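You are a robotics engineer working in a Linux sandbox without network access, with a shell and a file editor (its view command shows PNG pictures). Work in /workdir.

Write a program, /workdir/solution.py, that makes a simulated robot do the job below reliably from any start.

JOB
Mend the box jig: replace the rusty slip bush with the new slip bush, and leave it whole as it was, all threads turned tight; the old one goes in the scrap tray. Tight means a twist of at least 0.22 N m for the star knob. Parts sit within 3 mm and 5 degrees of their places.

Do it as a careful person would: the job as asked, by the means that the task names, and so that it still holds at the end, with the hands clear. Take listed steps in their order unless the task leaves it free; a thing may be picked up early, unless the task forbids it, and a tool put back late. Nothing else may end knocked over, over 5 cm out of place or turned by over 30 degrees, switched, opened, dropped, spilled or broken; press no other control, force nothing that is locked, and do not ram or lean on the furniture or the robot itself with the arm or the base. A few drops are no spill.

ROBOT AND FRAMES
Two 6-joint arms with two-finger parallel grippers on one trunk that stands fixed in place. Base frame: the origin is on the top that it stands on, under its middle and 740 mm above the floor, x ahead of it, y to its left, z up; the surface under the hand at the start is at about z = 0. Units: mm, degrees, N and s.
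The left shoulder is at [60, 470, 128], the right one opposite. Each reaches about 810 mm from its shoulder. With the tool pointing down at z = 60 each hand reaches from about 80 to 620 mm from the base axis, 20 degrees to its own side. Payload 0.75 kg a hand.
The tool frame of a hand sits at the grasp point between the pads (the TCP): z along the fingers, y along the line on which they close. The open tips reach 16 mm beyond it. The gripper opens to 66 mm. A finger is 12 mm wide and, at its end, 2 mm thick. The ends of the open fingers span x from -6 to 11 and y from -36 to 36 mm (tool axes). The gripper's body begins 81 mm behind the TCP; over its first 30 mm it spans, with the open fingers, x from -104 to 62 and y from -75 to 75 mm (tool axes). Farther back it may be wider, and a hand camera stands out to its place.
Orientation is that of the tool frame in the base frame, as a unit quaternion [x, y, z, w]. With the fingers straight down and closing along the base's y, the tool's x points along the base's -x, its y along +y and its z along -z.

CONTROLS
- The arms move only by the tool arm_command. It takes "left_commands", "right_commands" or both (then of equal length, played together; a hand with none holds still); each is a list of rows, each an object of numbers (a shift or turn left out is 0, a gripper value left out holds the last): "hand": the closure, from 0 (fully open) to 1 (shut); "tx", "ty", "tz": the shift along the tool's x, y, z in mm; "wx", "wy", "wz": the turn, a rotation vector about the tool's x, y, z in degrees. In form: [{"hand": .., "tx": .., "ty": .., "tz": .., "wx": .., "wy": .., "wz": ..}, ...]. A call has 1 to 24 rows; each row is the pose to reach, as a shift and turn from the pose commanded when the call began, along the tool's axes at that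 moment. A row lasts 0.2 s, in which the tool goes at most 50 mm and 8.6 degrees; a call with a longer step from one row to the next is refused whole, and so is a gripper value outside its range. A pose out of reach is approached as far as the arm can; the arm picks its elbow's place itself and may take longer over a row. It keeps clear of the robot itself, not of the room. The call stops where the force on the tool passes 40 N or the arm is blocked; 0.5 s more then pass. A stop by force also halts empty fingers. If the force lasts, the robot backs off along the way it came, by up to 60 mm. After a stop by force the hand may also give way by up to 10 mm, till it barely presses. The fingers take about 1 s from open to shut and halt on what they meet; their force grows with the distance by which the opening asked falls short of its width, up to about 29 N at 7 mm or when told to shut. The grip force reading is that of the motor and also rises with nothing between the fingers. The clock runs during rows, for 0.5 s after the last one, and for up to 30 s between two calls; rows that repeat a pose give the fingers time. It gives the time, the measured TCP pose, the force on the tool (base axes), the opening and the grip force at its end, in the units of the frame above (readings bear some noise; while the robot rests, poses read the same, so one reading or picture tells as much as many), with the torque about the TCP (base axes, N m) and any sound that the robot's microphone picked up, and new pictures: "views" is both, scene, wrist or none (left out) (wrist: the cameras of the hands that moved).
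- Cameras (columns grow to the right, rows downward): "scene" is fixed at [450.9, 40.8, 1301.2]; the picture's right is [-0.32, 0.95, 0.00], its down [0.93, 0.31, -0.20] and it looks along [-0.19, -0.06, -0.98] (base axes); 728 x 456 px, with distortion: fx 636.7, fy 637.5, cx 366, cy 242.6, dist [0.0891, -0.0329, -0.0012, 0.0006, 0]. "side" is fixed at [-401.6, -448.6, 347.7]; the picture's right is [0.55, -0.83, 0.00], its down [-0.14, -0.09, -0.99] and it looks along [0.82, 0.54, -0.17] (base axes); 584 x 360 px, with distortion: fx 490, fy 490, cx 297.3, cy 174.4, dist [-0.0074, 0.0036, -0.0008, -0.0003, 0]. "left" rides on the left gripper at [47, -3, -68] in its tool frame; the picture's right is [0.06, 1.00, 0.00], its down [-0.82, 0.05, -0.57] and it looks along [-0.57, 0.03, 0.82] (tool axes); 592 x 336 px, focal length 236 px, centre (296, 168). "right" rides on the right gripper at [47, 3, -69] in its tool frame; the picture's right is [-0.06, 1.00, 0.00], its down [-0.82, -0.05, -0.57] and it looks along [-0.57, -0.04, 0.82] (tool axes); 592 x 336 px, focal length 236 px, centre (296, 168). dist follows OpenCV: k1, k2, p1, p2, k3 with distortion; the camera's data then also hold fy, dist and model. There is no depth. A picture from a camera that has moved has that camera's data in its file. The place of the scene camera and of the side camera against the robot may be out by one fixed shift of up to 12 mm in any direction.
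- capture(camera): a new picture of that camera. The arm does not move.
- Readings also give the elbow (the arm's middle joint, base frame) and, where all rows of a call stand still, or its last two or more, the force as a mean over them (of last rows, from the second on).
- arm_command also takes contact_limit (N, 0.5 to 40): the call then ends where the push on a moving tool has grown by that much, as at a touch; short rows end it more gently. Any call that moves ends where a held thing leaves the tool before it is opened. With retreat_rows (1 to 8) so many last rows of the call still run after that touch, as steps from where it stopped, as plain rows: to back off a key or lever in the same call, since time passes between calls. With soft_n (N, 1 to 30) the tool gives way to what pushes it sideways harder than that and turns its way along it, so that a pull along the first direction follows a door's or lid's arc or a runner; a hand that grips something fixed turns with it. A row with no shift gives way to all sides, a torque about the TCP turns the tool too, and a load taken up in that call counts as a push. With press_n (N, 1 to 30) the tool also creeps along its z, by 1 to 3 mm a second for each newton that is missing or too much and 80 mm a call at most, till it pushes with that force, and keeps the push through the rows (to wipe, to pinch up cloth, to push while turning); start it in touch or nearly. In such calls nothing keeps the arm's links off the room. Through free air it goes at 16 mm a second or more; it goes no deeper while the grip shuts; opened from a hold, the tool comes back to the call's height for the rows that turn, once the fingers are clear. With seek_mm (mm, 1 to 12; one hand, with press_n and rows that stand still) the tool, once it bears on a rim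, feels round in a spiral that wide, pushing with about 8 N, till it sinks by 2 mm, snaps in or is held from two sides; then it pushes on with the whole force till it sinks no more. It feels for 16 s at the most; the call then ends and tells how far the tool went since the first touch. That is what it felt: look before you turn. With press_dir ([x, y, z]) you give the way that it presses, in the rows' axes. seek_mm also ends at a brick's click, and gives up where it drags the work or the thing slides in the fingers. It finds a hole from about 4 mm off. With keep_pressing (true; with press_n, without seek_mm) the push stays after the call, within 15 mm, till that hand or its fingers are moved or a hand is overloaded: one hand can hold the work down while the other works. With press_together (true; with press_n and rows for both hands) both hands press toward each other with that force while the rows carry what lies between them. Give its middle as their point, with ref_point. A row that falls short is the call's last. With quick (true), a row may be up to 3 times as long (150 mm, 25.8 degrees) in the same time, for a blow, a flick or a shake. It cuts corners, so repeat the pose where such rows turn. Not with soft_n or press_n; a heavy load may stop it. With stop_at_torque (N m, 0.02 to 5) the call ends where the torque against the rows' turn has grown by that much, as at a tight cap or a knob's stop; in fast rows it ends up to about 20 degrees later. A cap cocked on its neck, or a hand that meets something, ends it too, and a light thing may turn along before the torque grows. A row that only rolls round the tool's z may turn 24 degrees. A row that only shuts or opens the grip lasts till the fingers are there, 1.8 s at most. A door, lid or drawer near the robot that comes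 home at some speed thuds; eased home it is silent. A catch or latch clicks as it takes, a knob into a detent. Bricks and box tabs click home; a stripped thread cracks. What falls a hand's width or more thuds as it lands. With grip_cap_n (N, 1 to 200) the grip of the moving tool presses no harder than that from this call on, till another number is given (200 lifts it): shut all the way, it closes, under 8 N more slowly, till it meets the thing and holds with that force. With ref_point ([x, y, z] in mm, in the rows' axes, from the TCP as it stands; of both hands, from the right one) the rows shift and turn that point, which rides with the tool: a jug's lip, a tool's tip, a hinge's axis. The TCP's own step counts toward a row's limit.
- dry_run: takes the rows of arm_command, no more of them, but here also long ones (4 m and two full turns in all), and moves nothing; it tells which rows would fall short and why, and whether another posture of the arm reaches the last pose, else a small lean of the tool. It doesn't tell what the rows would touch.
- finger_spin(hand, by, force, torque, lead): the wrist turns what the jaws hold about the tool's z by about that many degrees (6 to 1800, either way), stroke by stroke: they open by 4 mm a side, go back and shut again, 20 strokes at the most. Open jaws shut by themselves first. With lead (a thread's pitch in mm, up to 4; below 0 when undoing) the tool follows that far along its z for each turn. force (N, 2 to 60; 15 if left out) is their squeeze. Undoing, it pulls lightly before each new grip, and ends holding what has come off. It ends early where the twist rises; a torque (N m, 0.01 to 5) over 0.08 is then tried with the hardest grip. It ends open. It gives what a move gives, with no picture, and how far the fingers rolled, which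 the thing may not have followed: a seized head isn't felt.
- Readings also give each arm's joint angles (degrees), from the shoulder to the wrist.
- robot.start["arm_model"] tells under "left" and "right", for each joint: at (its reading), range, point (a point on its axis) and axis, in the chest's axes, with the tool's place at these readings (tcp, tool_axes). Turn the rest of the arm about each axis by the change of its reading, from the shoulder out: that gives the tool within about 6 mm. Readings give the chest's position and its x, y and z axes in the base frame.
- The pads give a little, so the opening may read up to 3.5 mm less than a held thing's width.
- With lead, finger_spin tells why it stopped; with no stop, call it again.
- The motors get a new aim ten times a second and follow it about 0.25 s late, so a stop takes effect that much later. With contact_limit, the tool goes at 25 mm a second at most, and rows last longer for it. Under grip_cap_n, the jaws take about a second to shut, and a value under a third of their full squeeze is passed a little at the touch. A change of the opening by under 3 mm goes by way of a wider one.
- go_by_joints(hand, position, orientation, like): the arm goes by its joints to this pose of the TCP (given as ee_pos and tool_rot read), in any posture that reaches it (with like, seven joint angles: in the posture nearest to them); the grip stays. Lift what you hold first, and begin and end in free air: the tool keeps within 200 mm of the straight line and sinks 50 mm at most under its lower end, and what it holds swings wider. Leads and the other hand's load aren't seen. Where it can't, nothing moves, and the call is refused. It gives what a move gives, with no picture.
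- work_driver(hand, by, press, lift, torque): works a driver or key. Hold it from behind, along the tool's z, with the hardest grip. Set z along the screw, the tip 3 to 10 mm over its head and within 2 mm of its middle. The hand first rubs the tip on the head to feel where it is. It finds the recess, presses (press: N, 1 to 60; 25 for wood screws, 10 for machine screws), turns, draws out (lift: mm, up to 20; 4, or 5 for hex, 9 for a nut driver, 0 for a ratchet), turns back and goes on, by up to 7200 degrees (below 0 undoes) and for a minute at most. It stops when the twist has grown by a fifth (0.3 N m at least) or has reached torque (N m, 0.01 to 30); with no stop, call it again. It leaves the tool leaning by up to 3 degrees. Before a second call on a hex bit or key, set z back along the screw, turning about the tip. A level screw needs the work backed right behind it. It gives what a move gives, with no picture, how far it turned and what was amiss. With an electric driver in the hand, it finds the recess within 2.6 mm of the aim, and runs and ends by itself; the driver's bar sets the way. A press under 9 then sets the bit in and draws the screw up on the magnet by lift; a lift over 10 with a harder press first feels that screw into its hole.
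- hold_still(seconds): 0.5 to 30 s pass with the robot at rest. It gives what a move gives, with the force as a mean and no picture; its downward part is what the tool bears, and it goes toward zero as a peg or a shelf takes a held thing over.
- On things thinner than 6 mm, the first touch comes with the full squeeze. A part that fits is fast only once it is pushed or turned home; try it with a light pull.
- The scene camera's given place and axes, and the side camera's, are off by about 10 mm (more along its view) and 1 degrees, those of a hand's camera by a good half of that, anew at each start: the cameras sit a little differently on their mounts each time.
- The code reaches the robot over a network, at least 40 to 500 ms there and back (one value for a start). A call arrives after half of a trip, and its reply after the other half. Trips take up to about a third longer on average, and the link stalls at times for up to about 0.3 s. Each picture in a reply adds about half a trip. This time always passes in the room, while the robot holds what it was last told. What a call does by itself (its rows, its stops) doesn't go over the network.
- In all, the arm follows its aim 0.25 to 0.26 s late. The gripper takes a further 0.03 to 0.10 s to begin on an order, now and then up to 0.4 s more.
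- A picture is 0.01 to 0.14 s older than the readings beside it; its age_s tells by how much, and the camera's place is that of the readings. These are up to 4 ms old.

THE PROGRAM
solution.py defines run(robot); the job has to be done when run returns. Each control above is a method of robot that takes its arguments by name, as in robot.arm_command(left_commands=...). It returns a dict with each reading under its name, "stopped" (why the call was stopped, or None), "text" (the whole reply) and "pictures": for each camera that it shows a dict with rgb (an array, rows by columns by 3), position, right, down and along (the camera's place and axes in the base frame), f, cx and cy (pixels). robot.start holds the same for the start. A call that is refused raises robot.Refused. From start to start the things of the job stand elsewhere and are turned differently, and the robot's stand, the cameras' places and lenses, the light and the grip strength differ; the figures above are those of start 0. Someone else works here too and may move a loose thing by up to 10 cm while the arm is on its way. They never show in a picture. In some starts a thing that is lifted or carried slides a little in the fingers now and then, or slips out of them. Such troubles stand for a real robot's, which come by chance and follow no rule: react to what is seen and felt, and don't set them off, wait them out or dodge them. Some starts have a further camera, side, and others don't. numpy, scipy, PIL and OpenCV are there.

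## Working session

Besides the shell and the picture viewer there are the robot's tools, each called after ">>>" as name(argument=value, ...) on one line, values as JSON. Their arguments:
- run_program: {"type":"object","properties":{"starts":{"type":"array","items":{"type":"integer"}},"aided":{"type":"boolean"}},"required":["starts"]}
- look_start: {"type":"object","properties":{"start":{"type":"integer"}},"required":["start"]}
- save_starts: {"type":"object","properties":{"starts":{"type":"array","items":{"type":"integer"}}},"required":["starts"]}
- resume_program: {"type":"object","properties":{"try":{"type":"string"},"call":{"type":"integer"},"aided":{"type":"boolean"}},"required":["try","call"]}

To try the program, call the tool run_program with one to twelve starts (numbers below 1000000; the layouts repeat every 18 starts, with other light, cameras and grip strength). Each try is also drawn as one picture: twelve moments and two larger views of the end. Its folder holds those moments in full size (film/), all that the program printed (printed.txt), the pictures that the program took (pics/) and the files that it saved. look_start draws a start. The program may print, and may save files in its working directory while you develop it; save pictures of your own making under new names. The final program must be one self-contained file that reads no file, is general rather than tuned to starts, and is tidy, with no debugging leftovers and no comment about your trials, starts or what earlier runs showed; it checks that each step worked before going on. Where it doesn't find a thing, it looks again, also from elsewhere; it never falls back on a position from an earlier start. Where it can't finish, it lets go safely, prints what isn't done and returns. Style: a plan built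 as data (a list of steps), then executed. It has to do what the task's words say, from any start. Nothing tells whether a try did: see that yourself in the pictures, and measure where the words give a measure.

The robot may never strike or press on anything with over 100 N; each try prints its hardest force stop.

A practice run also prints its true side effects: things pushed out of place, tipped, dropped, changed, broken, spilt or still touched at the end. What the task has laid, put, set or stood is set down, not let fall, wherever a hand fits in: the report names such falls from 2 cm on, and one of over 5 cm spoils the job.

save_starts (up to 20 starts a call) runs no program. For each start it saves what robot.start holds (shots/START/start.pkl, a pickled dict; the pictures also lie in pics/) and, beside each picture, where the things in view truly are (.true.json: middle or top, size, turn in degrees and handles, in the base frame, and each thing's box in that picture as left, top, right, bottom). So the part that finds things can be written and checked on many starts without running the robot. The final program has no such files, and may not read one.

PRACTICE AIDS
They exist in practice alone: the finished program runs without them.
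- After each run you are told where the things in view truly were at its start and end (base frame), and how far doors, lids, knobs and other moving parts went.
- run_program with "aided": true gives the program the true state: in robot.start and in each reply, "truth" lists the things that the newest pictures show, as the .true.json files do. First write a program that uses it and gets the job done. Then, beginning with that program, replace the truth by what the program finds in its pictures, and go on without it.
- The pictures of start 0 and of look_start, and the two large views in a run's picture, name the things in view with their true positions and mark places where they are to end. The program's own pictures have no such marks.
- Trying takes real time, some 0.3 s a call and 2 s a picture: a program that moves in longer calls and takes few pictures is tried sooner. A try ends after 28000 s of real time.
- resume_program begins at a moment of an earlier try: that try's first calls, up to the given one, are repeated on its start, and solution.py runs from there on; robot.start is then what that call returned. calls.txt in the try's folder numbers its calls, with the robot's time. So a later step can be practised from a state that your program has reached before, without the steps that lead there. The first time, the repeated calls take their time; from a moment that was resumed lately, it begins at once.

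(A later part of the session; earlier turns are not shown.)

View /workdir/runs/055_start540009/film.png

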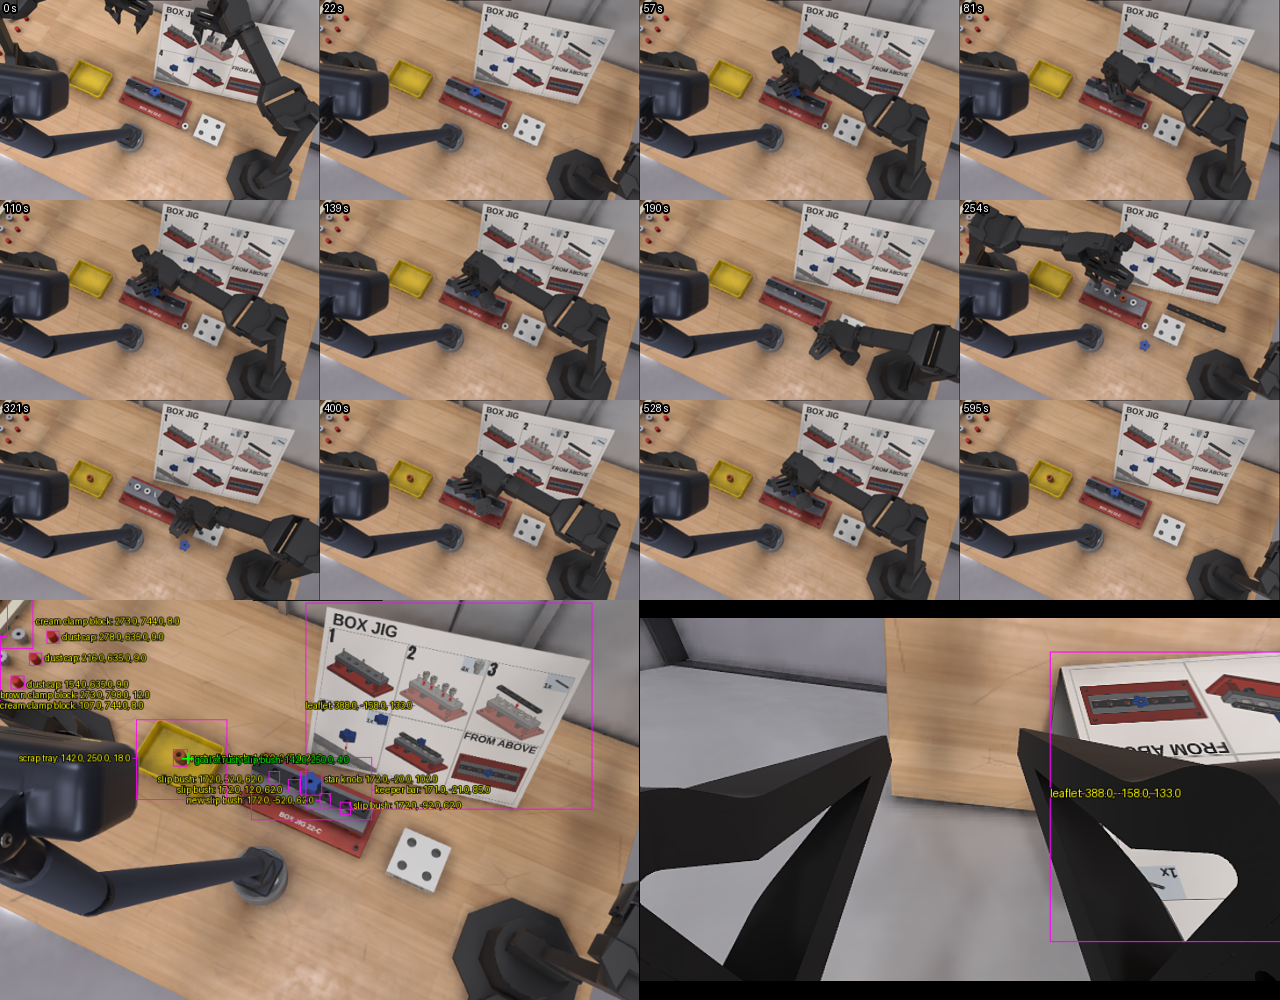

